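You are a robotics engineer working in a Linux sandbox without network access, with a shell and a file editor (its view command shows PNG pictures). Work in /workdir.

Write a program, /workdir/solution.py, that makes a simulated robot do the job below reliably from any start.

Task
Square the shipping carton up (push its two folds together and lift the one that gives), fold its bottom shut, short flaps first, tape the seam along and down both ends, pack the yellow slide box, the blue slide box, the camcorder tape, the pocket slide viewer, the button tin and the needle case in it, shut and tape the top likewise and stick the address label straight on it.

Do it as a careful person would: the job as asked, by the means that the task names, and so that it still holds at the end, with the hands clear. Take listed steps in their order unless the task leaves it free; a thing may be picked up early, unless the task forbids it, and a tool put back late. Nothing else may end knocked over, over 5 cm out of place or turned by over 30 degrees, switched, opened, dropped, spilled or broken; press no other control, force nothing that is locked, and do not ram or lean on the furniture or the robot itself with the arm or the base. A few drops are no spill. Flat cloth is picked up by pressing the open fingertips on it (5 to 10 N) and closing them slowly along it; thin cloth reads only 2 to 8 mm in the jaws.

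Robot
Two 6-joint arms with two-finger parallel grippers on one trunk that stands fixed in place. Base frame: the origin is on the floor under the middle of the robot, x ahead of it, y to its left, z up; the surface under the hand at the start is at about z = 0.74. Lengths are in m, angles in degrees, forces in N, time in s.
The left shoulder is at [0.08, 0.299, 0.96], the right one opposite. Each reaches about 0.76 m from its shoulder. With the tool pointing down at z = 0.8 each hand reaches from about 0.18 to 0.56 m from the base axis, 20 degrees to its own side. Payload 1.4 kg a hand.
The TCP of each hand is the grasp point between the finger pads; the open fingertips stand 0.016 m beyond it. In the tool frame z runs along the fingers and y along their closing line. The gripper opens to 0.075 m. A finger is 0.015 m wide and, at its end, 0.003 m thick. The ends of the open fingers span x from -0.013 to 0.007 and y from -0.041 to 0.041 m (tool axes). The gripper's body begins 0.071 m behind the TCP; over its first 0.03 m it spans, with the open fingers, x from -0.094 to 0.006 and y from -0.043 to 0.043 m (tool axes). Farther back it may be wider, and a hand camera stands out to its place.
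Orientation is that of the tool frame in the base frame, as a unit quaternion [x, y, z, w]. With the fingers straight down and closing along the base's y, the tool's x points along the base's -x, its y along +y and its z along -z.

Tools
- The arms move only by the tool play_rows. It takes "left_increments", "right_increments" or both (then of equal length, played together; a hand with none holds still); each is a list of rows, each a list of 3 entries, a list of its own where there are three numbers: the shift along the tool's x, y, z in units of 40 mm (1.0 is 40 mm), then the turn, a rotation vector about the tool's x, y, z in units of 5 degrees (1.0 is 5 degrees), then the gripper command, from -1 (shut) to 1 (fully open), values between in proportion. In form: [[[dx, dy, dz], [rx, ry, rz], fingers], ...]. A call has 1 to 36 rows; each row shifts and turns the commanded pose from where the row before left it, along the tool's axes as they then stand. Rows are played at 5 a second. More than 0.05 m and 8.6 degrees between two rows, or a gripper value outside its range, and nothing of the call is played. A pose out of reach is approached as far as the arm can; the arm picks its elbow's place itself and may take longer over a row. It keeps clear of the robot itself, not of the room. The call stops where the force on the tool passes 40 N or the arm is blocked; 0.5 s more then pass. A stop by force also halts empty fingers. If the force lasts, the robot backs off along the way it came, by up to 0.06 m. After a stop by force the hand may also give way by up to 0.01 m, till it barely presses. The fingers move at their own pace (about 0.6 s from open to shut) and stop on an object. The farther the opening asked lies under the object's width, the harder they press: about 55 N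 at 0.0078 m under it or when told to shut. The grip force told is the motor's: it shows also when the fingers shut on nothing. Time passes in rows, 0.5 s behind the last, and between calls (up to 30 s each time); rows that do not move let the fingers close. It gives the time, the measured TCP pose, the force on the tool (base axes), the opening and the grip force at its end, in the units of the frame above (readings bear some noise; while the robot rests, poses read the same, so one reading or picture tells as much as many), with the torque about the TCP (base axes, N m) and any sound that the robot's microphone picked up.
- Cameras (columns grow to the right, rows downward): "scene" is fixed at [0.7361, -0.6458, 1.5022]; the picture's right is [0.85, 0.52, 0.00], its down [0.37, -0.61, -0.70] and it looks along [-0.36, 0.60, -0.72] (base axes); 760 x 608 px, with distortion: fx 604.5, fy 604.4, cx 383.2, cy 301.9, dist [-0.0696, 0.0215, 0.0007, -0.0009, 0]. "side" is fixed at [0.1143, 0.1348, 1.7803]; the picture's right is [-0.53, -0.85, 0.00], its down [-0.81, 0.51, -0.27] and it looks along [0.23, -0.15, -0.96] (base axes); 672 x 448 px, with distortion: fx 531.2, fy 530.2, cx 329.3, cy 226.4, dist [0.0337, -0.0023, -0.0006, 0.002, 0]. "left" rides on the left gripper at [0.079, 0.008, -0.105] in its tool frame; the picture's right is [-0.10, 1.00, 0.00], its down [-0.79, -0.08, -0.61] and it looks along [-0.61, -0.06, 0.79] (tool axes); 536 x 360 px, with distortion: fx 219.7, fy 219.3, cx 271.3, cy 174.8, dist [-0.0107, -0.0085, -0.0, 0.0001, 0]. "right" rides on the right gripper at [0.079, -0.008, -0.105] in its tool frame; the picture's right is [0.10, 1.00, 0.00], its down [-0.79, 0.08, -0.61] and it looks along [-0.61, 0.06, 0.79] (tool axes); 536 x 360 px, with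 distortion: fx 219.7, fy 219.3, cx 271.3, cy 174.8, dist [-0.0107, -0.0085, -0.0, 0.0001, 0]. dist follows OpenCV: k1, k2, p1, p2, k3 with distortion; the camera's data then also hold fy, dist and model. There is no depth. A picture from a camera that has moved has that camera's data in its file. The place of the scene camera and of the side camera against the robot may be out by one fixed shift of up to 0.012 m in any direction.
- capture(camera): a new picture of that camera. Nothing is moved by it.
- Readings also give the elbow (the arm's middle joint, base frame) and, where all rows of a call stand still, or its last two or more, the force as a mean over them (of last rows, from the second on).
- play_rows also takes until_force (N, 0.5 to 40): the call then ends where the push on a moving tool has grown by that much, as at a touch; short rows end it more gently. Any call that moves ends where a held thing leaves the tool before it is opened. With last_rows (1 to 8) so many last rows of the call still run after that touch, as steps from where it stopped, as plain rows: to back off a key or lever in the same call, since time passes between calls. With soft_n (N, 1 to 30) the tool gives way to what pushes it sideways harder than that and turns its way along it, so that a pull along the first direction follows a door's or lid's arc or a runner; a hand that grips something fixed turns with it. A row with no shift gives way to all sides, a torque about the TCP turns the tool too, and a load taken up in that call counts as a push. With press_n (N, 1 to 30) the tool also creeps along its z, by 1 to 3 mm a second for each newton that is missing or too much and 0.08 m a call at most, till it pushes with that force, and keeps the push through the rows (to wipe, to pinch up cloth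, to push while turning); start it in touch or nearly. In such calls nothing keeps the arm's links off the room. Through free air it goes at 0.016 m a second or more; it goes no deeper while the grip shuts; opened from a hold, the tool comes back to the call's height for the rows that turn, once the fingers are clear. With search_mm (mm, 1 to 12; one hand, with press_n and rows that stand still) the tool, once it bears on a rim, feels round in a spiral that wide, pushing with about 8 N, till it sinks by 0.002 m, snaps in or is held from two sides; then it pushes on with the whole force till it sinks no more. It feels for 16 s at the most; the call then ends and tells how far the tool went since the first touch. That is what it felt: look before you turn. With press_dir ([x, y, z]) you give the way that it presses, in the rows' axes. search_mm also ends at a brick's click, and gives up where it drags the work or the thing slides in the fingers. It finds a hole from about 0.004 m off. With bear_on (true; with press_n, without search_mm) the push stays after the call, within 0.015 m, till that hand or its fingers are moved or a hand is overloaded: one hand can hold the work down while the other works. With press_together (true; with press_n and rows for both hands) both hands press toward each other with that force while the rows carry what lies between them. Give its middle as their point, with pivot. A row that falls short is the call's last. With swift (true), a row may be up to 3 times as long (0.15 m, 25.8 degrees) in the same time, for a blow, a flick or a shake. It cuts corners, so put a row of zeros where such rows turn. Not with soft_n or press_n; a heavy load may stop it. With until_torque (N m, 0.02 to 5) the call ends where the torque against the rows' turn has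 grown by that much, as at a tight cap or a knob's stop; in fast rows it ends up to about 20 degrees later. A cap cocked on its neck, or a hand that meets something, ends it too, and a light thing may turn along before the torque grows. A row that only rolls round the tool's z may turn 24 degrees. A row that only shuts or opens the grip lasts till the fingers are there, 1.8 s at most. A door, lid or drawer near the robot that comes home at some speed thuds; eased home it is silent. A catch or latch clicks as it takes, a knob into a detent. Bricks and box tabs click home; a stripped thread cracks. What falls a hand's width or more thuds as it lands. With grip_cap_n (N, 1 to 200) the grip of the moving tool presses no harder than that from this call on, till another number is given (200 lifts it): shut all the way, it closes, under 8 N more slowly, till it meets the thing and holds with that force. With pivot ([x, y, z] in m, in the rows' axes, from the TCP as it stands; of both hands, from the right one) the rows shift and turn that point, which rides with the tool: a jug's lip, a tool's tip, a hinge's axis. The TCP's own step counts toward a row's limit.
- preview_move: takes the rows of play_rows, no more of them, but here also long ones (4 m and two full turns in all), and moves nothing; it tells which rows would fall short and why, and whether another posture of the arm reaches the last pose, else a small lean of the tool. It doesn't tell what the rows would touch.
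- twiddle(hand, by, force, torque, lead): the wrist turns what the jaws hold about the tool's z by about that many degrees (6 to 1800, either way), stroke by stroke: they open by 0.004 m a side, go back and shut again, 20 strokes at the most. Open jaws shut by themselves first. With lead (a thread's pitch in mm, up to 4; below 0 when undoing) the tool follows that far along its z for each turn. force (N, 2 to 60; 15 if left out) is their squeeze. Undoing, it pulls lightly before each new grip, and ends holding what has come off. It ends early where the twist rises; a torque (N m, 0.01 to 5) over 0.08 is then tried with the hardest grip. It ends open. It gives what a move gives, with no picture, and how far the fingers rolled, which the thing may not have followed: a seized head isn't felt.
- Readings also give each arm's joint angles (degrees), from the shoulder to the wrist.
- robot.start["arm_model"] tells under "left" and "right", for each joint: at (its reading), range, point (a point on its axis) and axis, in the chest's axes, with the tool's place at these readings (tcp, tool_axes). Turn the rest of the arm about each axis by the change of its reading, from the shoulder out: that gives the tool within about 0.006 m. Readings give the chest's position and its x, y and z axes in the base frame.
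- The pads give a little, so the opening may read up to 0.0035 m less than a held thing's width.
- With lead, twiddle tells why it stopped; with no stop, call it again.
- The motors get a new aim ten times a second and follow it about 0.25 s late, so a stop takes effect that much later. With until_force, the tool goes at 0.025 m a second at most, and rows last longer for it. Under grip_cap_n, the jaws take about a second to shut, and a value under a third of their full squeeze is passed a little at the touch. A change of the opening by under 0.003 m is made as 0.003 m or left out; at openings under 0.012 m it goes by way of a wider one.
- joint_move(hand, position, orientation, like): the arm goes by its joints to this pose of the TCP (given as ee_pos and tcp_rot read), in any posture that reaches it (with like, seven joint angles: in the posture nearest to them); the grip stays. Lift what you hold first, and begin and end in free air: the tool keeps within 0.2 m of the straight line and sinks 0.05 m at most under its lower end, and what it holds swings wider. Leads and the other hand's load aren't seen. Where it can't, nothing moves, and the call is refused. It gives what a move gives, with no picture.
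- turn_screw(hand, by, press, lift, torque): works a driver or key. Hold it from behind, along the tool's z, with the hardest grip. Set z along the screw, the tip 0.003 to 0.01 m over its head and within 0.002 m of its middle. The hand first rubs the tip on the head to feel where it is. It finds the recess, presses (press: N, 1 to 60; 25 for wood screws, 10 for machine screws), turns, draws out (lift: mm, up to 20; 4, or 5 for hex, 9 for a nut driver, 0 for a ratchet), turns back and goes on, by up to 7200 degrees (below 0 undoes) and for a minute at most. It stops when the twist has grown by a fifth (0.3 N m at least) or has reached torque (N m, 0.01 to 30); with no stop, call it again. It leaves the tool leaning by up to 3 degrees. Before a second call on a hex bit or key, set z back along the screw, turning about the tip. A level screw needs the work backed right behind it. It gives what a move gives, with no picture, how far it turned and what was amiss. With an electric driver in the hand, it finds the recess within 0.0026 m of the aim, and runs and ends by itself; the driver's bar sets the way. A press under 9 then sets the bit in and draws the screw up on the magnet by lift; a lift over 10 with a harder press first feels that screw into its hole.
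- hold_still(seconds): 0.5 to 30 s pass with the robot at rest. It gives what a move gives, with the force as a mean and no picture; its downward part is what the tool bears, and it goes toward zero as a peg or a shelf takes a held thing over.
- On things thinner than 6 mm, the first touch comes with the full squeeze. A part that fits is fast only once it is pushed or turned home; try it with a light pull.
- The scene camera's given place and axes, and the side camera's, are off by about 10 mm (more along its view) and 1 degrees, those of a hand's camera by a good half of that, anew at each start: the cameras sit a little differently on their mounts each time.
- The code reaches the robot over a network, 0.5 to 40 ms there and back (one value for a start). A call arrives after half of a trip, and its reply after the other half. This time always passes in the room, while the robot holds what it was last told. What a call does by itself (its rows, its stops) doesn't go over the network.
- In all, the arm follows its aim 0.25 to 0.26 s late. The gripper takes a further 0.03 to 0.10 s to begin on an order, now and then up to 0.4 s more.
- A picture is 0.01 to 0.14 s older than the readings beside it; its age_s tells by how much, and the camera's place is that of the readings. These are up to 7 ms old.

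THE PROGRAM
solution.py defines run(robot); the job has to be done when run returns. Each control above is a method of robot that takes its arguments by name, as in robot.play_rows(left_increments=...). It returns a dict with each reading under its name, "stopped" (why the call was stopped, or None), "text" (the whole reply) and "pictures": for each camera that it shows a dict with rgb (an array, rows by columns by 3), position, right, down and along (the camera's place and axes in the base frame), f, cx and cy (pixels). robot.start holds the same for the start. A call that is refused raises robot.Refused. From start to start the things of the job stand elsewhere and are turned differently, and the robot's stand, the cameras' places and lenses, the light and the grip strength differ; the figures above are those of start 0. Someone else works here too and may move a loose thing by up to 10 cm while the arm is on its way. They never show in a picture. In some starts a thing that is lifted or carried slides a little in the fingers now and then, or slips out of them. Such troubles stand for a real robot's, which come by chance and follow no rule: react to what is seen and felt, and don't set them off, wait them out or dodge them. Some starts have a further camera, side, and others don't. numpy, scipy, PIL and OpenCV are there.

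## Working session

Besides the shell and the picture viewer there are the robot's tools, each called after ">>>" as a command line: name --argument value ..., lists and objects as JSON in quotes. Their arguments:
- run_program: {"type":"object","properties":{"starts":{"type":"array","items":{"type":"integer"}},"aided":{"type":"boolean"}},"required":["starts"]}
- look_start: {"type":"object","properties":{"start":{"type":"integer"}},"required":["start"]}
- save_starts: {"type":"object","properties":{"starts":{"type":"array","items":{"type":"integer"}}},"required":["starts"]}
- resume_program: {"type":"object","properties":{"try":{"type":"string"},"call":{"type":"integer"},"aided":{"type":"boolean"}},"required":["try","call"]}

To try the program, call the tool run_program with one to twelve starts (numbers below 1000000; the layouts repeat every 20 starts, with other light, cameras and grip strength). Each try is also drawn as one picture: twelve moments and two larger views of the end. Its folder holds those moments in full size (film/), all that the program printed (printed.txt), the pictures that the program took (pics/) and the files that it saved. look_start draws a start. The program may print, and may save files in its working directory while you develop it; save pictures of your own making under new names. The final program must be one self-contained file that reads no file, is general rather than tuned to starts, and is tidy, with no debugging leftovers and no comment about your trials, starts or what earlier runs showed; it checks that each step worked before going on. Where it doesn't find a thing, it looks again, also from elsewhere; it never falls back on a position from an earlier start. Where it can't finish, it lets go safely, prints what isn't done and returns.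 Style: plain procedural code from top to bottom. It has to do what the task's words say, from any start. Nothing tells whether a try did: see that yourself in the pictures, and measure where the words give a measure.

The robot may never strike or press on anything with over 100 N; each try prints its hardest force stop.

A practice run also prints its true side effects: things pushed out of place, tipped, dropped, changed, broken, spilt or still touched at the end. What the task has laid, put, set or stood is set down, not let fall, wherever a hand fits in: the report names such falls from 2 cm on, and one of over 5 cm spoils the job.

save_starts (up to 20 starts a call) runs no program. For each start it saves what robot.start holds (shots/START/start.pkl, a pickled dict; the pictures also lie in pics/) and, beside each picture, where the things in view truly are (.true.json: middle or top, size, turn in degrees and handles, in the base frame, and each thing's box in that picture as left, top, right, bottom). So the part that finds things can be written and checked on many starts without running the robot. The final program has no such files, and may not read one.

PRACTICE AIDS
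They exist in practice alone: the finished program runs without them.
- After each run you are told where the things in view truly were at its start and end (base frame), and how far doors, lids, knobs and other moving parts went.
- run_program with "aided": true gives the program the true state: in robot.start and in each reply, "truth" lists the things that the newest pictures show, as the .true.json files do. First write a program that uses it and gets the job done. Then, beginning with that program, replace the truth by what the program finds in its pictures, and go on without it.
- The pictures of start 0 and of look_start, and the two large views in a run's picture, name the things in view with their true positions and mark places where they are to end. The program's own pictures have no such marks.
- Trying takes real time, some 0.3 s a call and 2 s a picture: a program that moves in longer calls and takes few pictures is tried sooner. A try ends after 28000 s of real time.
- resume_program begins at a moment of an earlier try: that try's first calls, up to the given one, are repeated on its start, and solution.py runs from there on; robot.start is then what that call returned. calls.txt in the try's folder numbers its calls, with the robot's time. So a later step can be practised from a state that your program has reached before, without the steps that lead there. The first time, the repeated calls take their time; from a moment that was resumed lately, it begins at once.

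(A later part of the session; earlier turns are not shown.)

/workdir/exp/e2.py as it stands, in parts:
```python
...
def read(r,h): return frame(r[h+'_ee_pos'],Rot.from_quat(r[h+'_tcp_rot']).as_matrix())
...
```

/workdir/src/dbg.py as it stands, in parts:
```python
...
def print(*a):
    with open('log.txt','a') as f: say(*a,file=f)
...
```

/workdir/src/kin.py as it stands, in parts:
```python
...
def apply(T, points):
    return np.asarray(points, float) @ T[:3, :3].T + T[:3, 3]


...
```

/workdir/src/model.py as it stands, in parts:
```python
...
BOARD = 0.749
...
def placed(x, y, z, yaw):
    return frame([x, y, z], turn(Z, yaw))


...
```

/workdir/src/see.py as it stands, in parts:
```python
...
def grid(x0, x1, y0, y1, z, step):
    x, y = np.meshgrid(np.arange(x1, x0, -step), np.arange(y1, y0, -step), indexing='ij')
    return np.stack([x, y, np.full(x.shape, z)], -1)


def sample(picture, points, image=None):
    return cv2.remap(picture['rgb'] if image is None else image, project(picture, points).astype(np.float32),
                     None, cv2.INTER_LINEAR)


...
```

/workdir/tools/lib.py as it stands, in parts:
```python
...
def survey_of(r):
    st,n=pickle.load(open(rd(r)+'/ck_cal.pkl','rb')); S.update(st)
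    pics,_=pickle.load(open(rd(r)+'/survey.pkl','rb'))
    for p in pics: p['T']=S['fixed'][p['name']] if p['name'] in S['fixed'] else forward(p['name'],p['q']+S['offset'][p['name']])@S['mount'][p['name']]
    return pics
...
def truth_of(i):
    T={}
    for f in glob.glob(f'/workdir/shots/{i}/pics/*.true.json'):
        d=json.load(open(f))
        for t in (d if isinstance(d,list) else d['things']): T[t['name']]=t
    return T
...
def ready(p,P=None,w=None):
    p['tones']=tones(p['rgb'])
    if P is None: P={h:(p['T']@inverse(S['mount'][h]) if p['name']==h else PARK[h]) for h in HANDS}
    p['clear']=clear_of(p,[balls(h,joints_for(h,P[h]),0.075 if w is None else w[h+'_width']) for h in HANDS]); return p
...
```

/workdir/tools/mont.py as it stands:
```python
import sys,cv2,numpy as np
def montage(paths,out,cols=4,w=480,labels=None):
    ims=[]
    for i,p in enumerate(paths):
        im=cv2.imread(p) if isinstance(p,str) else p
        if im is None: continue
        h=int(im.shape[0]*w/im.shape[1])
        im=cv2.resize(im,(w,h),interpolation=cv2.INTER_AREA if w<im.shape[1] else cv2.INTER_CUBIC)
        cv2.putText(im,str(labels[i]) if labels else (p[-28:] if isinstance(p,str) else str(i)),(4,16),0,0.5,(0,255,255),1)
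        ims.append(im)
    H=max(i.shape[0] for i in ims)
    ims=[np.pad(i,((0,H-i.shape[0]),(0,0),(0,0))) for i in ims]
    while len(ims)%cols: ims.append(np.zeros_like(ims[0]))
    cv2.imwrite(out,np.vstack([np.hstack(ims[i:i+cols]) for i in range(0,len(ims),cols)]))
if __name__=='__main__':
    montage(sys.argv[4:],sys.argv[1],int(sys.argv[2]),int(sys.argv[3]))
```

```bash
cd /workdir; cat tools/lib.py tools/fit4.py tools/fit5.py tools/dry.py tools/sv.py tools/rep.py; ls runs | tail -30
```

```text
import sys,pickle,glob,os,json
sys.path.insert(0,'/workdir/tools')
from mont import montage
for _p in ['kin','arm','see','model','find','job']:
    if os.path.exists(f'/workdir/src/{_p}.py'): exec(compile(open(f'/workdir/src/{_p}.py').read(),_p+'.py','exec'))
np.set_printoptions(precision=3,suppress=True,linewidth=200)
def rd(r): return (glob.glob(f'/workdir/runs/{r}')+glob.glob(f'/workdir/runs/{r}*'))[0]
def snaps(r,pat='*'): return [pickle.load(open(f,'rb')) for f in sorted(glob.glob(f'{rd(r)}/snap_{pat}.pkl'))]
def plan(p,x0,x1,y0,y1,z,step,tick=0.02,T=np.eye(4)):
    im=sample(p,apply(T,grid(x0,x1,y0,y1,z,step)))[...,::-1].copy()
    for x in np.arange(np.ceil(x0/tick)*tick,x1,tick):
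        cv2.putText(im,'%d'%round(x*1000),(0,int((x1-x)/step)+4),0,0.4,(255,0,0),1)
        for y in np.arange(np.ceil(y0/tick)*tick,y1,tick):
            cv2.circle(im,(int(round((y1-y)/step)),int(round((x1-x)/step))),1,(255,255,0),-1)
    for y in np.arange(np.ceil(y0/tick)*tick,y1,tick): cv2.putText(im,'%d'%round(y*1000),(int((y1-y)/step)-12,10),0,0.4,(255,0,0),1)
    return im
def survey_of(r):
    st,n=pickle.load(open(rd(r)+'/ck_cal.pkl','rb')); S.update(st)
    pics,_=pickle.load(open(rd(r)+'/survey.pkl','rb'))
    for p in pics: p['T']=S['fixed'][p['name']] if p['name'] in S['fixed'] else forward(p['name'],p['q']+S['offset'][p['name']])@S['mount'][p['name']]
    return pics
def tri(obs):
    H=np.zeros((3,3)); g=np.zeros(3)
    for p,uv in obs:
        r=p['T'][:3,:3]@bearings(p,uv)[0]; A=np.eye(3)-np.outer(r,r); H+=A; g+=A@p['T'][:3,3]
    return np.linalg.solve(H,g)
def cloud(pics):
    F=[features(p,S['free'].get(p['name'],np.full(p['rgb'].shape[:2],255,np.uint8))) for p in pics]; out=[]
    for i in range(len(pics)):
        for j in range(i):
            A,B=pics[i]['T'],pics[j]['T']; a,b=matches(F[i],F[j],A,B)
            if len(a)==0: continue
            ra,rb=a@A[:3,:3].T,b@B[:3,:3].T; d=B[:3,3]-A[:3,3]; c=(ra*rb).sum(1)
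            s=(ra@d-c*(rb@d))/(1-c*c); t=(c*(ra@d)-rb@d)/(1-c*c); P=A[:3,3]+ra*s[:,None]; Q=B[:3,3]+rb*t[:,None]
            k=(c<0.96)&(np.linalg.norm(P-Q,axis=1)<0.002); out.append(np.c_[(P+Q)[k]/2,np.tile([i,j],(k.sum(),1))])
    return np.vstack(out)
def truth_of(i):
    T={}
    for f in glob.glob(f'/workdir/shots/{i}/pics/*.true.json'):
        d=json.load(open(f))
        for t in (d if isinstance(d,list) else d['things']): T[t['name']]=t
    return T
S.setdefault('carried',{})
def ready(p,P=None,w=None):
    p['tones']=tones(p['rgb'])
    if P is None: P={h:(p['T']@inverse(S['mount'][h]) if p['name']==h else PARK[h]) for h in HANDS}
    p['clear']=clear_of(p,[balls(h,joints_for(h,P[h]),0.075 if w is None else w[h+'_width']) for h in HANDS]); return p
def drawn(p,faces,w=520,zoom=True):
    f,s=ticks(faces); V=np.vstack(faces); a,b=f@V,s@V; m=(a+b)/2
    seen=(sample(p,m[None],p['clear'])[0]>0)&~hidden(faces,p['T'][:3,3],m)
    u=project(p,m); H,W=p['rgb'].shape[:2]; ok=(u>0).all(1)&(u<[W,H]).all(1)
    lo,hi=(u[ok].min(0)-15,u[ok].max(0)+15) if ok.any() and zoom else (np.zeros(2),vec(W,H))
    k=min(w/(hi-lo)[0],w*.75/(hi-lo)[1])*(-1 if p['name'] in HANDS else 1); c=(lo+hi)/2
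    im=cv2.warpAffine(p['rgb'][...,::-1],np.array([[k,0,w/2-k*c[0]],[0,k,w*3/8-k*c[1]]]),(w,w*3//4),flags=cv2.INTER_CUBIC)
    for q in u[seen]: cv2.circle(im,tuple(np.round((q-c)*k+[w/2,w*3/8]).astype(int).tolist()),1,(255,255,0),-1)
    return im
import sys; sys.path.insert(0,'tools')
from fit2 import *
runs=[]
for s in (1,5,0):
    D=pickle.load(open(f'runs/003_start{s}/data.pkl','rb'))
    Ts,T0,I,J,a,b,e,H,S_,fs=pickle.load(open(f'v/003_start{s}_sfm.pkl','rb'))
    k=np.nonzero((e<0.8)&(J>=2))[0][::2]; I,J,a,b=I[k],J[k],a[k],b[k]
    Q=[joints_of(d[1],d[0]) if d[1] else None for d in D]
    mount={h:np.mean([inverse(forward(h,q))@T for d,q,T in zip(D,Q,T0) if d[0]==h],0) for h in HANDS}
    Q=[joints_for(d[0],T@np.linalg.inv(mount[d[0]])) if d[1] else None for d,T in zip(D,T0)]
    Gv=[gravity(d[0],q) if d[1] else None for d,q in zip(D,Q)]
    FR=vec(0.25, 0.6, 0.7, 0.55, 0.4, 0.4)
    Tr=[np.clip(q-joints_for(d[0],d[3]),-1.5*FR,1.5*FR) if d[1] else None for d,q in zip(D,Q)]
    if s==0: Tr=[-FR*np.tanh((Q[i]-Q[i-1])/3) if Q[i] is not None and Q[i-1] is not None else np.zeros(6) for i in range(len(D))]
    truth={}
    for d in D:
        for t in d[4]: truth[t['name']]=t
    runs.append(dict(h=[d[0] for d in D],Q=Q,Gv=Gv,Tr=Tr,mount=mount,I=I,J=J,a=a,b=b,truth=truth))
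def places(r,u,t):
    out=[]
    for h,q,g,tr in zip(r['h'],r['Q'],r['Gv'],r['Tr']):
        if q is None: out.append(np.eye(4)); continue
        o=t[12*(h=='right'):]
        out.append(forward(h,q+o[:6]+u[:6]*g+u[6:12]*np.tanh(g/0.1)+u[12:18]*tr)@r['mount'][h]@frame(o[6:9]/1000,turn(o[9:12],1)))
    return np.array(out)
def geo(r,T):
    ra,rb=np.einsum('nij,nj->ni',T[r['I'],:3,:3],r['a']),np.einsum('nij,nj->ni',T[r['J'],:3,:3],r['b']); d=T[r['J'],:3,3]-T[r['I'],:3,3]
    ca,cb=np.cross(d,ra),np.cross(d,rb); e=220*(ra*cb).sum(1)/np.sqrt((ca*ca+cb*cb).sum(1))
    c=(ra*rb).sum(1); s=((ra*d).sum(1)-c*(rb*d).sum(1))/(1-c*c+1e-9)
    return e,T[r['I'],:3,3]+ra*s[:,None],c
pr=np.r_[[0.5]*18,([2,1,1,3,3,4,5,5,10,.5,.5,.5]*2)*3]; x=np.zeros(len(pr))
names=['address label','yellow slide box','blue slide box','camcorder tape']
for it,(sc,wz) in enumerate([(30,0),(10,0),(2,0),(1,0),(1,1),(1,1)]):
    H=np.diag(pr**-2.); g=x/pr**2
    for n,r in enumerate(runs):
        idx=np.r_[0:18,18+24*n:42+24*n]
        e,P,c=geo(r,places(r,x[:18],x[idx[18:]])); zt=np.zeros(len(P)); rep=[]
        for nm in names:
            t=r['truth'][nm]; top=t['centre'][2]+t['size'][2]/2
            if t['tilt']: continue
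            k=(np.linalg.norm(P[:,:2]-t['centre'][:2],axis=1)<(0.04 if nm[0]=='a' else 0.022))&(abs(P[:,2]-top)<0.012)&(c<0.94); zt[k]=top; rep.append(np.median(P[k,2]-top)*1000 if k.any() else 99)
        k=zt>0
        def f(y):
            e,P,c=geo(r,places(r,y[:18],y[18:])); return np.r_[e,(P[k,2]-zt[k])*300]
        y=x[idx]; m=f(y); w=np.r_[np.full(len(e),.3),np.full(k.sum(),wz)]/(1+(m/sc)**2)
        Jm=np.array([(f(y+1e-3*v)-m)/1e-3 for v in np.eye(len(y))])*w
        H[np.ix_(idx,idx)]+=Jm@Jm.T; g[idx]+=Jm@(m*w)
        if it in(3,5): print(it,np.sqrt((e**2).mean()).round(3),'dz',np.array(rep),'\n   ',y[18:30],y[30:])
    if it in(3,5): print(x[:18].reshape(3,6).round(3).tolist())
    x=x-np.linalg.solve(H,g)
import sys; sys.path.insert(0,'tools')
from fit2 import *
runs=[]
for s in (1,5,0):
    D=pickle.load(open(f'runs/003_start{s}/data.pkl','rb'))
    Ts,T0,I,J,a,b,e,H,S_,fs=pickle.load(open(f'v/003_start{s}_sfm.pkl','rb'))
    k=np.nonzero((e<0.8)&(J>=2))[0][::2]; I,J,a,b=I[k],J[k],a[k],b[k]
    Q=[joints_of(d[1],d[0]) if d[1] else None for d in D]
    mount={h:np.mean([inverse(forward(h,q))@T for d,q,T in zip(D,Q,T0) if d[0]==h],0) for h in HANDS}
    Q=[joints_for(d[0],T@np.linalg.inv(mount[d[0]])) if d[1] else None for d,T in zip(D,T0)]
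    Gv=[gravity(d[0],q) if d[1] else None for d,q in zip(D,Q)]
    FR=vec(0.25, 0.6, 0.7, 0.55, 0.4, 0.4)
    Tr=[np.clip(q-joints_for(d[0],d[3]),-1.5*FR,1.5*FR) if d[1] else None for d,q in zip(D,Q)]
    if s==0: Tr=[-FR*np.tanh((Q[i]-Q[i-1])/3) if Q[i] is not None and Q[i-1] is not None else np.zeros(6) for i in range(len(D))]
    truth={}
    for d in D:
        for t in d[4]: truth[t['name']]=t
    runs.append(dict(h=[d[0] for d in D],Q=Q,Gv=Gv,Tr=Tr,mount=mount,I=I,J=J,a=a,b=b,truth=truth))
def places(r,u,t):
    out=[]
    for h,q,g,tr in zip(r['h'],r['Q'],r['Gv'],r['Tr']):
        if q is None: out.append(np.eye(4)); continue
        o=t[12*(h=='right'):]
        out.append(forward(h,q+o[:6]+u[:6]*g+u[6:12]*np.tanh(g/0.1)+u[12:18]*tr)@r['mount'][h]@frame(o[6:9]/1000,turn(o[9:12],1)))
    return np.array(out)
def fixl(a,I,L):
    L=L.reshape(2,-1)[(I>=47)*1]; n=a[:,:2]/a[:,2:]; n=n*(1+L[:,:1]/100+L[:,3:4]/100*(n*n).sum(1,keepdims=True))+L[:,1:3]/220; n[:,1]*=1+L[:,4]/100
    a=np.c_[n,np.ones(len(n))]; return a/np.linalg.norm(a,axis=1,keepdims=True)
def geo(r,T,L):
    ra,rb=np.einsum('nij,nj->ni',T[r['I'],:3,:3],fixl(r['a'],r['I'],L)),np.einsum('nij,nj->ni',T[r['J'],:3,:3],fixl(r['b'],r['J'],L)); d=T[r['J'],:3,3]-T[r['I'],:3,3]
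    ca,cb=np.cross(d,ra),np.cross(d,rb); e=220*(ra*cb).sum(1)/np.sqrt((ca*ca+cb*cb).sum(1))
    c=(ra*rb).sum(1); s=((ra*d).sum(1)-c*(rb*d).sum(1))/(1-c*c+1e-9)
    return e,T[r['I'],:3,3]+ra*s[:,None],c
pr=np.r_[[0.5]*18,([2,1,1,3,3,4,5,5,10,.5,.5,.5]*2+[1,2,2,1,.5]*2)*3]; x=np.zeros(len(pr))
names=['address label','yellow slide box','blue slide box','camcorder tape']
for it,(sc,wz) in enumerate([(30,0),(10,0),(2,0),(1,0),(1,1),(1,1)]):
    H=np.diag(pr**-2.); g=x/pr**2
    for n,r in enumerate(runs):
        idx=np.r_[0:18,18+34*n:52+34*n]
        e,P,c=geo(r,places(r,x[:18],x[idx[18:]]),x[idx[42:]]); zt=np.zeros(len(P)); rep=[]
        for nm in names:
            t=r['truth'][nm]; top=t['centre'][2]+t['size'][2]/2
            if t['tilt']: continue
            k=(np.linalg.norm(P[:,:2]-t['centre'][:2],axis=1)<(0.04 if nm[0]=='a' else 0.022))&(abs(P[:,2]-top)<0.012)&(c<0.94); zt[k]=top; rep.append(np.median(P[k,2]-top)*1000 if k.any() else 99)
        k=zt>0
        def f(y):
            e,P,c=geo(r,places(r,y[:18],y[18:]),y[42:]); return np.r_[e,(P[k,2]-zt[k])*300]
        y=x[idx]; m=f(y); w=np.r_[np.full(len(e),.3),np.full(k.sum(),wz)]/(1+(m/sc)**2)
        Jm=np.array([(f(y+1e-3*v)-m)/1e-3 for v in np.eye(len(y))])*w
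        H[np.ix_(idx,idx)]+=Jm@Jm.T; g[idx]+=Jm@(m*w)
        if it in(3,5): print(it,np.sqrt((e**2).mean()).round(3),'dz',np.array(rep),'\n   ',y[18:30],y[30:42],y[42:])
    if it in(3,5): print(x[:18].reshape(3,6).round(3).tolist())
    x=x-np.linalg.solve(H,g)
# dry.py layout [-v]: ideal robot, reports reach and clearance by line of job.py
exec(open('/workdir/tools/lib.py').read())
import traceback,time
LOG={}
class Fake:
    Refused=Exception
    def __init__(s): s.T={h:PARK[h].copy() for h in HANDS}; s.w={h:0.075 for h in HANDS}; s.t=0; s.n=0; s.start=s.reply()
    def reply(s):
        r={'stopped':None,'text':'heard: rip snap','t':s.t,'pictures':{}}
        for h in HANDS:
            q=joints_for(h,s.T[h])-FRICTION*S.get('way',{h:0})[h]; k=-SIDE[h]
            if 'push' in S: q=q-give(h,q,S['push'][h],S['contact'][h])-give(h,q,*S['load'][h])
            T=forward(h,q)
            r.update({h+'_ee_pos':T[:3,3],h+'_tcp_rot':Rot.from_matrix(T[:3,:3]).as_quat(),h+'_width':s.w[h],h+'_joint angles':[k*q[0],q[1],0,q[2]+90,q[3],90-k*q[4],k*q[5]]})
        return r
    def hold_still(s,seconds): s.t+=seconds; return s.reply()
    def play_rows(s,**a):
        fr=[f for f in traceback.extract_stack() if f.filename=='job.py']; key=STAGE+' '+'/'.join(str(f.lineno) for f in fr); s.n+=1
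        hs=[h for h in HANDS if h+'_increments' in a]
        for i in range(len(a[hs[0]+'_increments'])):
            for h in hs:
                d,r,g=a[h+'_increments'][i]; s.T[h]=s.T[h]@frame(np.array(d)*0.04,turn(r,5)); s.w[h]=(g+1)*0.0375
            s.t+=0.2; r=s.reply(); q={h:joints_of(r,h) for h in HANDS}; B={h:balls(h,q[h],s.w[h]) for h in HANDS}
            oth=[v for k,v in S['solids'].items() if k!='carton']
            v=[min(margin(h,s.T[h]) for h in hs),apart(*B.values())*1000,min(room(B[h],STAND[:2]) for h in hs)*1000,min(room(B[h],oth) for h in hs)*1000,min(room(B[h],[S['solids']['carton']]) for h in hs)*1000 if 'carton' in S['solids'] and any(f.name in('travel','swing') for f in traceback.extract_stack()) else 999]
            LOG[key]=np.minimum(LOG.get(key,v),v)
        s.t+=0.5; return s.reply()
def note(*a): pass
mark=rolled=check=note
def require(*a): pass
TR=truth_of(int(sys.argv[1]))
def find_flat(*c): return placed(*TR['shipping carton']['centre'][:2],0,0)
def find_carton(folds,*c):
    set_carton(S['carton'],HIGH+FLAP*np.cos(np.radians(min(folds.get(n,0) for n in HINGES))))
    if folds: S['skew']=0
def find_gun(*c): S['solids']['gun']=S['gun'],(0.154,0.063,0.029); return S['gun']
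def find_gun_in_hand(): pass
def find_label(*c): return placed(*TR['shipping carton']['centre'][:2],0,0)@frame([0.107,-0.5,0.824])
def find_thing(n,*c):
    t=TR.get(n,{'centre':[0.23,TR['shipping carton']['centre'][1]+0.185,0.766],'yaw':-90}); return S['things'].get(n,placed(*t['centre'],t['yaw']))
STAGE=''
src=open('/workdir/exp/j1.py').read(); exec(src[:src.index('def run(')])
begin(Fake())
for n in [n[2:] for n in list(globals()) if n.startswith('s_')][1:]:
    STAGE=n; t=time.time()
    try: globals()['s_'+n]()
    except Failed as e: print('FAILED',n,e,[f.lineno for f in traceback.extract_tb(e.__traceback__) if f.filename=='job.py']); break
print(sys.argv[1],'t %.0f calls %d'%(S['robot'].t,S['robot'].n),'[margin arms stand things carton]')
for k,v in LOG.items():
    if '-v' in sys.argv or np.any(v<[5,15,8,0,0]): print('  ',k,v.round().astype(int))
# sv.py run pattern [cols width] [cx cy cz r]: montage of snaps, cropped about a point
exec(open('/workdir/tools/lib.py').read())
r,pat=sys.argv[1:3]; cols=int(sys.argv[3]); w=int(sys.argv[4]); ims=[];labs=[]
fs=sorted(sum([glob.glob(f'{rd(r)}/snap_{q}.png') for q in pat.split(',')],[]))
for f in fs:
    base,cam=f[:-4].rsplit('_',1); p=[q for q in pickle.load(open(base+'.pkl','rb'))[0] if q['name']==cam][0]
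    im=p['rgb'][...,::-1].copy()
    if cam in HANDS: im=cv2.resize(cv2.rotate(im,cv2.ROTATE_180)[:,28:508],(w,w*3//4),interpolation=cv2.INTER_CUBIC)
    elif len(sys.argv)>5:
        c=np.array(sys.argv[5:8],float); u=project(p,c); k=w/(2*float(sys.argv[8])*p['f']/np.linalg.norm(c-p['T'][:3,3]))
        im=cv2.warpAffine(im,np.array([[k,0,w/2-k*u[0]],[0,k,w*3/8-k*u[1]]]),(w,w*3//4),flags=cv2.INTER_CUBIC)
    ims.append((255*(im/255.)**0.8).astype(np.uint8)); labs.append(os.path.basename(base)[5:])
montage(ims,'/workdir/v/m.png',cols,w,labs)
def rep(f,*pairs):
    p=f if '/' in f else f'/workdir/src/{f}.py'; s=open(p).read()
    for a,b in zip(pairs[::2],pairs[1::2]):
        assert s.count(a)==1,(s.count(a),a); s=s.replace(a,b)
    open(p,'w').write(s)
036_start14
037_start14
038_start14
039_start14
040_start14
041_start14
042_start14
043_start14
044_start14
045_start14
046_start14
047_start14
048_start14
049_start14
050_start14
051_start14
052_start14
053_start14
054_start14
055_start14
056_start14
057_start14
058_start14
059_start1
059_start14
059_start8
059_start9
060_start9
061_start8
062_start9
```

```bash
cd /workdir && cat exp/e35.py; ls exp; ls runs/059_start14 | head -60; cat runs/059_start14/log.txt 2>/dev/null | head -60
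```

```text
def run(robot):
    start(robot); S['contact']['left']=vec(0.006,0.003,0.016)
    flat=find_flat()
    slant = turn(X, -np.interp(flat[1, 3], [-0.1, 0.08], [48, 25])) @ aim(0, -8)
    floor=BOARD
    def pin(x, z): return flat @ tip([x, -0.022, floor + z], slant, S['contact']['left'])
    def at(): return ((apply(inverse(flat) @ pose('left'), S['contact']['left'])-floor*Z)*1000).round(1)
    def land(x):
        relax('left')
        go('left',[shifted(S['goal']['left'],0.01,0,0.025),pin(x+0.035,0.035)],speed=0.1)
        go('left',pin(x+0.015,0.015),speed=0.04); a=at()
        miss=S['goal']['left'][:3,3]-pose('left')[:3,3]
        T=shifted(pin(x-0.003,-0.003),miss)
        go('left',T,speed=0.04); b=at()
        go('left',T,push={'left':[-1.5,0,-6]},least=2); c=at()
        go('left',T,push={'left':[-3,0,-16]},least=2); print(x,a,b,c,at())
        return height('left')
    travel('left', pin(0.145, 0.04), SHUT)
    floor=land(0.14); land(0.14)
    for x in (0.120,0.117,0.114,0.111,0.108,0.114,0.114):
        land(x); p=apply(pose('left'), S['contact']['left'])
        T=snap('x',['scene','side','left','right'],say=False); c=T.get('shipping carton')
        if c:
            flat=placed(*c['centre'][:2],0,c['yaw']+90); print('    carton',c['centre'],c['yaw'],'tip rel',at())
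    go('left',S['goal']['left'],least=3); go('left',pin(0.14,0.05))
e10.py
e11.py
e12.py
e13.py
e14.py
e15.py
e16.py
e17.py
e18.py
e19.py
e2.py
e20.py
e21.py
e22.py
e23.py
e24.py
e25.py
e26.py
e27.py
e28.py
e29.py
e3.py
e30.py
e31.py
e32.py
e33.py
e34.py
e35.py
e36.py
e4.py
e5.py
e6.py
e7.py
e8.py
e9.py
j1.py
job_pin_version.py.txt
calls.txt
ck_cal.pkl
ck_open.pkl
ck_stood.pkl
ck_tube.pkl
film
film.png
pics
printed.txt
prior_00.pkl
prior_03.pkl
prior_06.pkl
snap_00_flat.pkl
snap_00_flat_scene.png
snap_00_flat_side.png
snap_01_pin.pkl
snap_01_pin_left.png
snap_01_pin_right.png
snap_01_pin_scene.png
snap_02_lifted.pkl
snap_02_lifted_scene.png
snap_03_flat.pkl
snap_03_flat_left.png
snap_03_flat_right.png
snap_03_flat_scene.png
snap_03_flat_side.png
snap_04_beside.pkl
snap_04_beside_scene.png
snap_05_over.pkl
snap_05_over_scene.png
snap_06_carton.pkl
snap_06_carton_left.png
snap_06_carton_right.png
snap_06_carton_scene.png
snap_06_carton_side.png
snap_07_tipped.pkl
snap_07_tipped_left.png
snap_07_tipped_scene.png
solution.py
survey.pkl
```

View /workdir/start0/pics/000_scene.png

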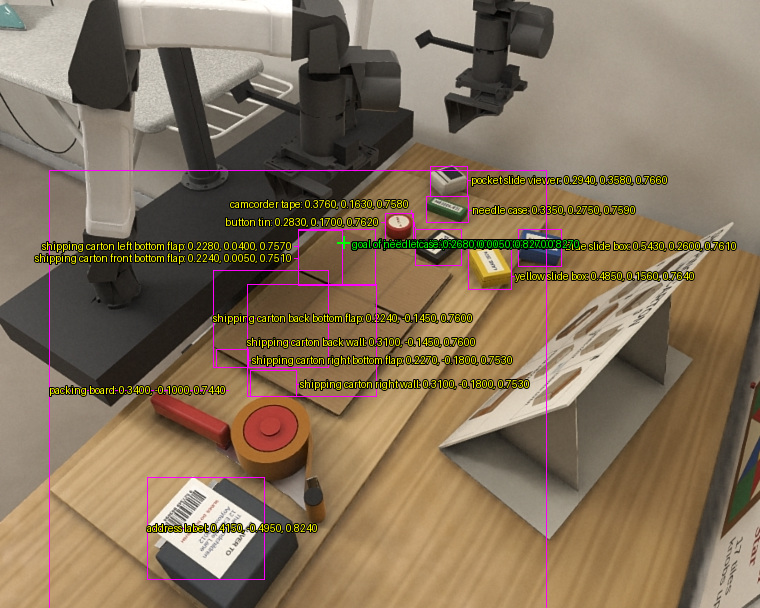

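View /workdir/runs/059_start14/film.png

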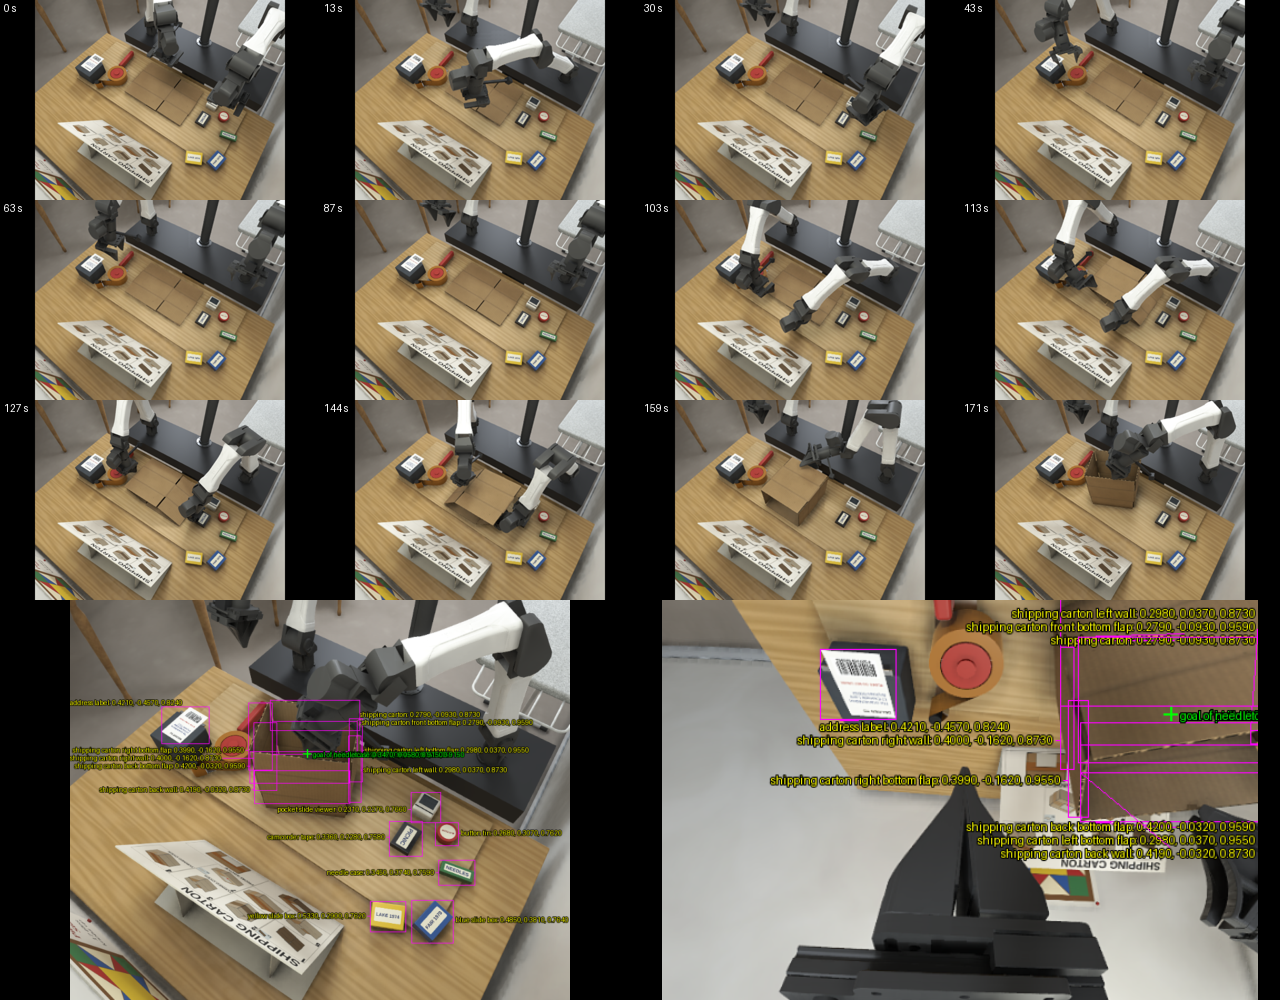

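```bash
cd /workdir && ls -t /tmp/*.py | head -8; for f in $(ls -t /tmp/*.py | head -3); do echo "--- $f"; cat $f; done; cat runs/059_start14/printed.txt | head -70
```

```text
/tmp/v3.py
/tmp/v2.py
/tmp/v.py
/tmp/p.py
/tmp/o2.py
/tmp/lay2.py
/tmp/o1.py
/tmp/g4.py
--- /tmp/v3.py
exec(open('/workdir/tools/lib.py').read())
d=open('/workdir/src/dbg.py').read(); exec(d[d.index('def model_parts'):d.index('FL={')].replace("    print('    carton'","    ('    carton'"))
import time
rng=np.random.default_rng(1); ims=[];labs=[]
W=frame([0.313,0.046,0],turn(Z,1.3))@frame([-0.313,-0.042,0])
for r in('038','039','044','047','049','051','055'):
    L=[s for s in snaps(r) if any(p['name']=='scene' for p in s[0]) and sum('now' in t for t in s[1].values())>4]
    for pics,T,P,rep in L[::max(1,len(L)//3)][:4]:
        C,th=true_carton(T,placed(0.37,-0.06,0.873,-70)); C=W@C
        if C[2,2]<0.998: continue
        C=placed(*C[:3,3],heading(C)); up=vec(*[T.get(f'shipping carton {n} bottom flap',{'now':np.nan})['now'] for n in HINGES]); kn=up.copy(); up=np.where(np.isnan(up),90 if r>='047' else 0,up)
        pics=[ready(p,P,rep) for p in pics if p['name']!='side']; out=[]
        for k in range(4):
            t=time.time()
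            C0=nudged(C,rng.normal(0,1,4)*[0.01,0.01,0,5]+(k==3)*vec(0.06,-0.05,0,15)); u0=up+rng.normal(0,1,4)*np.where((up>5)&(up<85),7,0)
            shape=lambda by:[apply(nudged(C0,by),f) for f in carton_faces(by[4],u0+by[5:],[0]*4)]
            by,s=fit(shape,[0.015,0.015,0.002,7,4,*np.where((up>5)&(up<85),10,3)],pics); B=nudged(C0,by)
            out.append(f"{((B-C)[:2,3]*1000).round().astype(int)} {heading(B)-heading(C):.0f} sk{by[4]+90-th:.0f} f{np.nanmax(abs(u0+by[5:]-kn)):.0f} s{s:.2f}")
            if k==0: ims.append(drawn(pics[-1],shape(by),400)); labs.append(r)
        print(r,''.join(p['name'][0] for p in pics),up.round().astype(int),' | '.join(out))
print(time.time()-t)
montage(ims[::2],'/workdir/v/m.png',4,400,labs[::2])
--- /tmp/v2.py
exec(open('/workdir/tools/lib.py').read())
import time
for r in (9,8,1,14):
    pics=[ready(p) for p in survey_of(f'059_start{r}')]; T=truth_of(r); c=T['shipping carton']; F=placed(*c['centre'][:2],0,c['yaw']+90)
    F2,_=fit_rigid(flat_faces(),F,(0.015,0.015,1e-5,2),pics); W=F2@inverse(F)
    g=grid(0.17,0.55,-0.45,0.35,BOARD,0.01)
    S['wood']={n:np.median(np.vstack([sample(p,g,p['tones'])[sample(p,g,p['clear'])>0] for p in pics if p['name']==n]),0) for n in{p['name'] for p in pics}}
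    T['tape gun']={'centre':(F@placed(0.041,-0.357,0.778,5))[:3,3],'yaw':c['yaw']+95}; T['address label']['yaw']+=90
    for n in LOOKS:
        t0=time.time(); lv={'tape gun':0.778,'address label':0.824}.get(n) or BOARD+LOOKS[n][0][0][0,2]
        A,s=spot(n,pics[:25],lv); t1=time.time()
        B,s2=fit_rigid([f for f,_ in LOOKS[n]],A,(0.004,0.004,0.003,6),pics[:25],reaches=(0.012,0.006))
        tr=W@placed(*T[n]['centre'],T[n]['yaw'])
        print(r,n[:8],round(float(s),2),((A-tr)[:2,3]*1000).round(),round(s2,2),((B-tr)[:3,3]*1000).round(),round((heading(B)-heading(tr)+90)%180-90),round(t1-t0,1),round(time.time()-t1,1))
        if n=='tape gun':
            def shp(b): return [apply(B,f) for f in(disc(0.038+b[0],0.01+b[1],0.024+b[2],0.053+b[3]),disc(0.038+b[0],0.01+b[1],0.024+b[2],0.0365+b[4]),rectangle(-0.153+b[5],-0.02+b[6],-0.0286+b[7],-0.0066+b[8],0.016+b[9]),disc(0.141+b[10],-0.05+b[11],0.025+b[12],0.012))]
            print('      ',(fit(shp,[0.003]*13,pics,(0.008,0.006,0.006,0.004))[0]*1000).round(1))
--- /tmp/v.py
exec(open('/workdir/tools/lib.py').read())
import time
for r in (9,8,1,14):
    pics=[ready(p) for p in survey_of(f'059_start{r}')]; c=truth_of(r)['shipping carton']; F=placed(*c['centre'][:2],0,c['yaw']+90)
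    for n in ('left','right','scene','side'):
        t=time.time(); T,s=fit_rigid(flat_faces(),F,(0.015,0.015,0.005 if n in HANDS else 1e-5,2),[p for p in pics if p['name']==n])
        print(r,n,((T-F)[:3,3]*1000).round(1),round(heading(T)-heading(F),1),round(s,2),round(time.time()-t,1))
        if r==9 and n=='left': ims=[drawn(p,[apply(T,f) for f in flat_faces()]) for p in pics[:2]+pics[5:7]+[pics[12],pics[24]]]
montage(ims,'/workdir/v/m.png',3,520,['']*6)
(np.int64(5071), np.float64(0.27274979038859176), array([ 0.07 , -0.013, -0.057,  0.141,  0.075,  0.095, -0.096, -0.044]))
CHECK cal 51 t 66.9
0 flat [0.313, 0.042, 0.751] -90.0 0 rbf=0 rw=2 bbf=0 bw=178 rtf=0
sweep 0.141 [ 0.141 -0.02   0.001]
sweep 0.1352 [ 0.134 -0.024  0.012]
sweep 0.1295 [ 0.129 -0.022  0.009]
sweep 0.1238 [ 0.124 -0.021  0.009]
sweep 0.118 [ 0.118 -0.022  0.01 ]
rise 0.0021 [ 0.12  -0.02   0.751]
floor {'left': np.float64(0.7492618332774443), 'right': np.float64(0.7482808865485028)}
1 pin [0.313, 0.042, 0.751] -90.0 0 ftf=0 rtf=0 ltf=0 btf=0 rw=2
      l [0.433 0.022 0.751] e[4 2 0] f[  0  -1 -16] w0.0 r [ 0.424 -0.212  0.75 ] e[0 4 0] f[0 0 1] w74.8
2 lifted None None None ftf=0 btf=-4 rtf=8 ltf=1 bw=125 rw=54 lw=54
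      l [0.432 0.021 0.752] e[3 1 1] f[ -1  -5 -16] w0.0 r [ 0.422 -0.136  0.863] e[-2  7 -6] f[-1  4  3] w75.2
CHECK open 83 t 122.0
3 flat [0.313, 0.041, 0.751] -90.0 0 ltf=1 ftf=0 rtf=1 btf=-1 lw=18 rw=18
4 beside [0.313, 0.041, 0.751] -90.0 0 lw=18 rw=18 ltf=1 lbf=0 rbf=0 rtf=1
      l [0.313 0.166 0.753] e[0 1 1] f[ 0  0 -2] w0.0 r [ 0.312 -0.231  0.775] e[-1 -1  1] f[ 0  0 -2] w0.0
5 over [0.378, -0.057, 0.759] -90.0 5 lw=135 rw=135 ltf=3 rtf=1 rbf=0 lbf=0 bw=45
      l [0.381 0.08  0.751] e[-2  3  0] f[ 1 -4 -3] w0.0 r [ 0.383 -0.08   0.855] e[ 0 -9 -1] f[ 0  4 -2] w0.0
6 carton [0.375, -0.045, 0.751] -90.0 0 lw=91 ltf=1 lbf=0 bw=88 btf=-1 bbf=0 rw=91
    carton [ 0.375 -0.043  0.828] x [-0.003 -1.    -0.002] z [-1.     0.003  0.   ] head -90.2 th 91 res 0.0021
    moved [-8. 16.  2.] -0.2
CHECK tube 107 t 150.7
  STOP 111 stopped in row 7 (left hand): the held thing left the tool; the commanded pose is now the measured one
7 tipped [0.387, -0.042, 0.797] -91.0 23 bbf=-2 bw=90 rbf=0 lbf=0 fbf=0 rw=89 lw=89 btf=-1
      l [ 0.357 -0.052  0.981] e[-2 -1 -5] f[1 0 0] w2.8 r [ 0.278 -0.301  1.056] e[ 1 -1  1] f[-2  0  4] w0.0
CHECK stood 120 t 170.7
```

```bash
cd /workdir && cat > /tmp/a.py <<'E'
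exec(open('/workdir/tools/lib.py').read())
for i in range(20):
    T=truth_of(i); c=T['shipping carton']; b=T.get('shipping carton back wall',{'centre':[0,0,0]}); g=T.get('red tape gun'); l=T.get('address label')
    print(i,c['centre'],c['yaw'],np.array(b['centre'])-c['centre'],g and (np.array(g['centre'])-c['centre'],g['yaw']),l and (np.array(l['centre'])-c['centre'],l['yaw']))
for r in (9,8,1,14):
    pics=[ready(p) for p in survey_of(f'059_start{r}')]; T=truth_of(r); c=T['shipping carton']; F=placed(*c['centre'][:2],0,c['yaw']+90)
    g=grid(0.17,0.55,-0.45,0.35,BOARD,0.01); k=apply(F,grid(-.1,.1,-.22,.08,0.76,0.01)); w=np.vstack([apply(F,grid(.14,.2,-.22,.08,0.75,0.01)).reshape(-1,3)])[None]
    for n in('left','right','scene'):
        m=[np.median(np.vstack([sample(p,G)[sample(p,G,p['clear'])>0] for p in pics if p['name']==n]),0) for G in(g,k,w)]
        print(r,n,*m)
E
python3 /tmp/a.py
```

```text
0 [0.31, 0.005, 0.751] -90.0 [ 0.    -0.15   0.009] None (array([ 0.105, -0.5  ,  0.073]), -90.0)
1 [0.305, 0.116, 0.751] -90.0 [ 0.001 -0.15   0.009] None (array([ 0.106, -0.5  ,  0.073]), -90.0)
2 [0.31, 0.105, 0.751] -90.0 [ 0.    -0.15   0.009] None (array([ 0.105, -0.5  ,  0.073]), -90.0)
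3 [0.309, 0.099, 0.751] -89.0 [ 0.003 -0.15   0.009] None (array([ 0.114, -0.498,  0.073]), -89.0)
4 [0.31, 0.155, 0.751] -90.0 [ 0.    -0.15   0.009] None (array([ 0.105, -0.5  ,  0.073]), -90.0)
5 [0.319, 0.183, 0.751] -91.0 [-0.002 -0.15   0.009] None (array([ 0.099, -0.502,  0.073]), -91.0)
6 [0.308, 0.104, 0.751] -90.0 [ 0.    -0.15   0.009] None (array([ 0.106, -0.5  ,  0.073]), -90.0)
7 [0.311, 0.124, 0.751] -89.0 [ 0.002 -0.15   0.009] None (array([ 0.11 , -0.499,  0.073]), -89.0)
8 [0.314, -0.102, 0.751] -91.0 [-0.003 -0.15   0.009] None (array([ 0.095, -0.502,  0.073]), -91.0)
9 [0.31, 0.06, 0.751] -91.0 [-0.002 -0.15   0.009] None (array([ 0.098, -0.501,  0.073]), -91.0)
10 [0.308, 0.083, 0.751] -89.0 [ 0.002 -0.149  0.009] None (array([ 0.114, -0.498,  0.073]), -89.0)
11 [0.313, 0.074, 0.751] -90.0 [-0.001 -0.15   0.009] None (array([ 0.103, -0.5  ,  0.073]), -90.0)
12 [0.309, 0.173, 0.751] -91.0 [-0.002 -0.149  0.009] None (array([ 0.099, -0.501,  0.073]), -91.0)
13 [0.306, 0.021, 0.751] -89.0 [ 0.001 -0.15   0.009] None (array([ 0.11 , -0.499,  0.073]), -89.0)
14 [0.313, 0.042, 0.751] -90.0 [ 0.001 -0.149  0.009] None (array([ 0.108, -0.499,  0.073]), -90.0)
15 [0.31, 0.005, 0.751] -90.0 [ 0.    -0.15   0.009] None (array([ 0.105, -0.5  ,  0.073]), -90.0)
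16 [0.315, 0.114, 0.751] -90.0 [-0.001 -0.15   0.009] None (array([ 0.101, -0.501,  0.073]), -90.0)
17 [0.306, 0.115, 0.751] -89.0 [ 0.002 -0.15   0.009] None (array([ 0.111, -0.498,  0.073]), -89.0)
18 [0.315, 0.006, 0.751] -90.0 [ 0.    -0.15   0.009] None (array([ 0.107, -0.499,  0.073]), -90.0)
19 [0.31, 0.005, 0.751] -90.0 [ 0.    -0.15   0.009] None (array([ 0.105, -0.5  ,  0.073]), -90.0)
9 left [168. 138.  98.] [162. 134.  96.] [204. 175. 129.]
9 right [178. 145.  99.] [169. 139.  97.] [216. 184. 131.]
9 scene [168. 140.  98.] [165. 138.  96.] [207. 180. 128.]
8 left [147. 117.  77.] [133. 104.  69.] [178. 147.  99.]
8 right [146. 117.  77.] [132. 104.  70.] [176. 148. 100.]
8 scene [121.  91.  58.] [114.  85.  56.] [156. 124.  80.]
1 left [179. 140.  94.] [173. 136.  93.] [219. 179. 126.]
1 right [186. 141.  93.] [178. 136.  91.] [225. 178. 122.]
1 scene [177. 137.  93.] [174. 135.  91.] [216. 174. 119.]
14 left [158. 129.  89.] [150. 123.  87.] [190. 163. 116.]
14 right [141. 116.  80.] [134. 111.  78.] [175. 152. 109.]
14 scene [166. 139.  98.] [163. 138.  98.] [212. 188. 140.]
```

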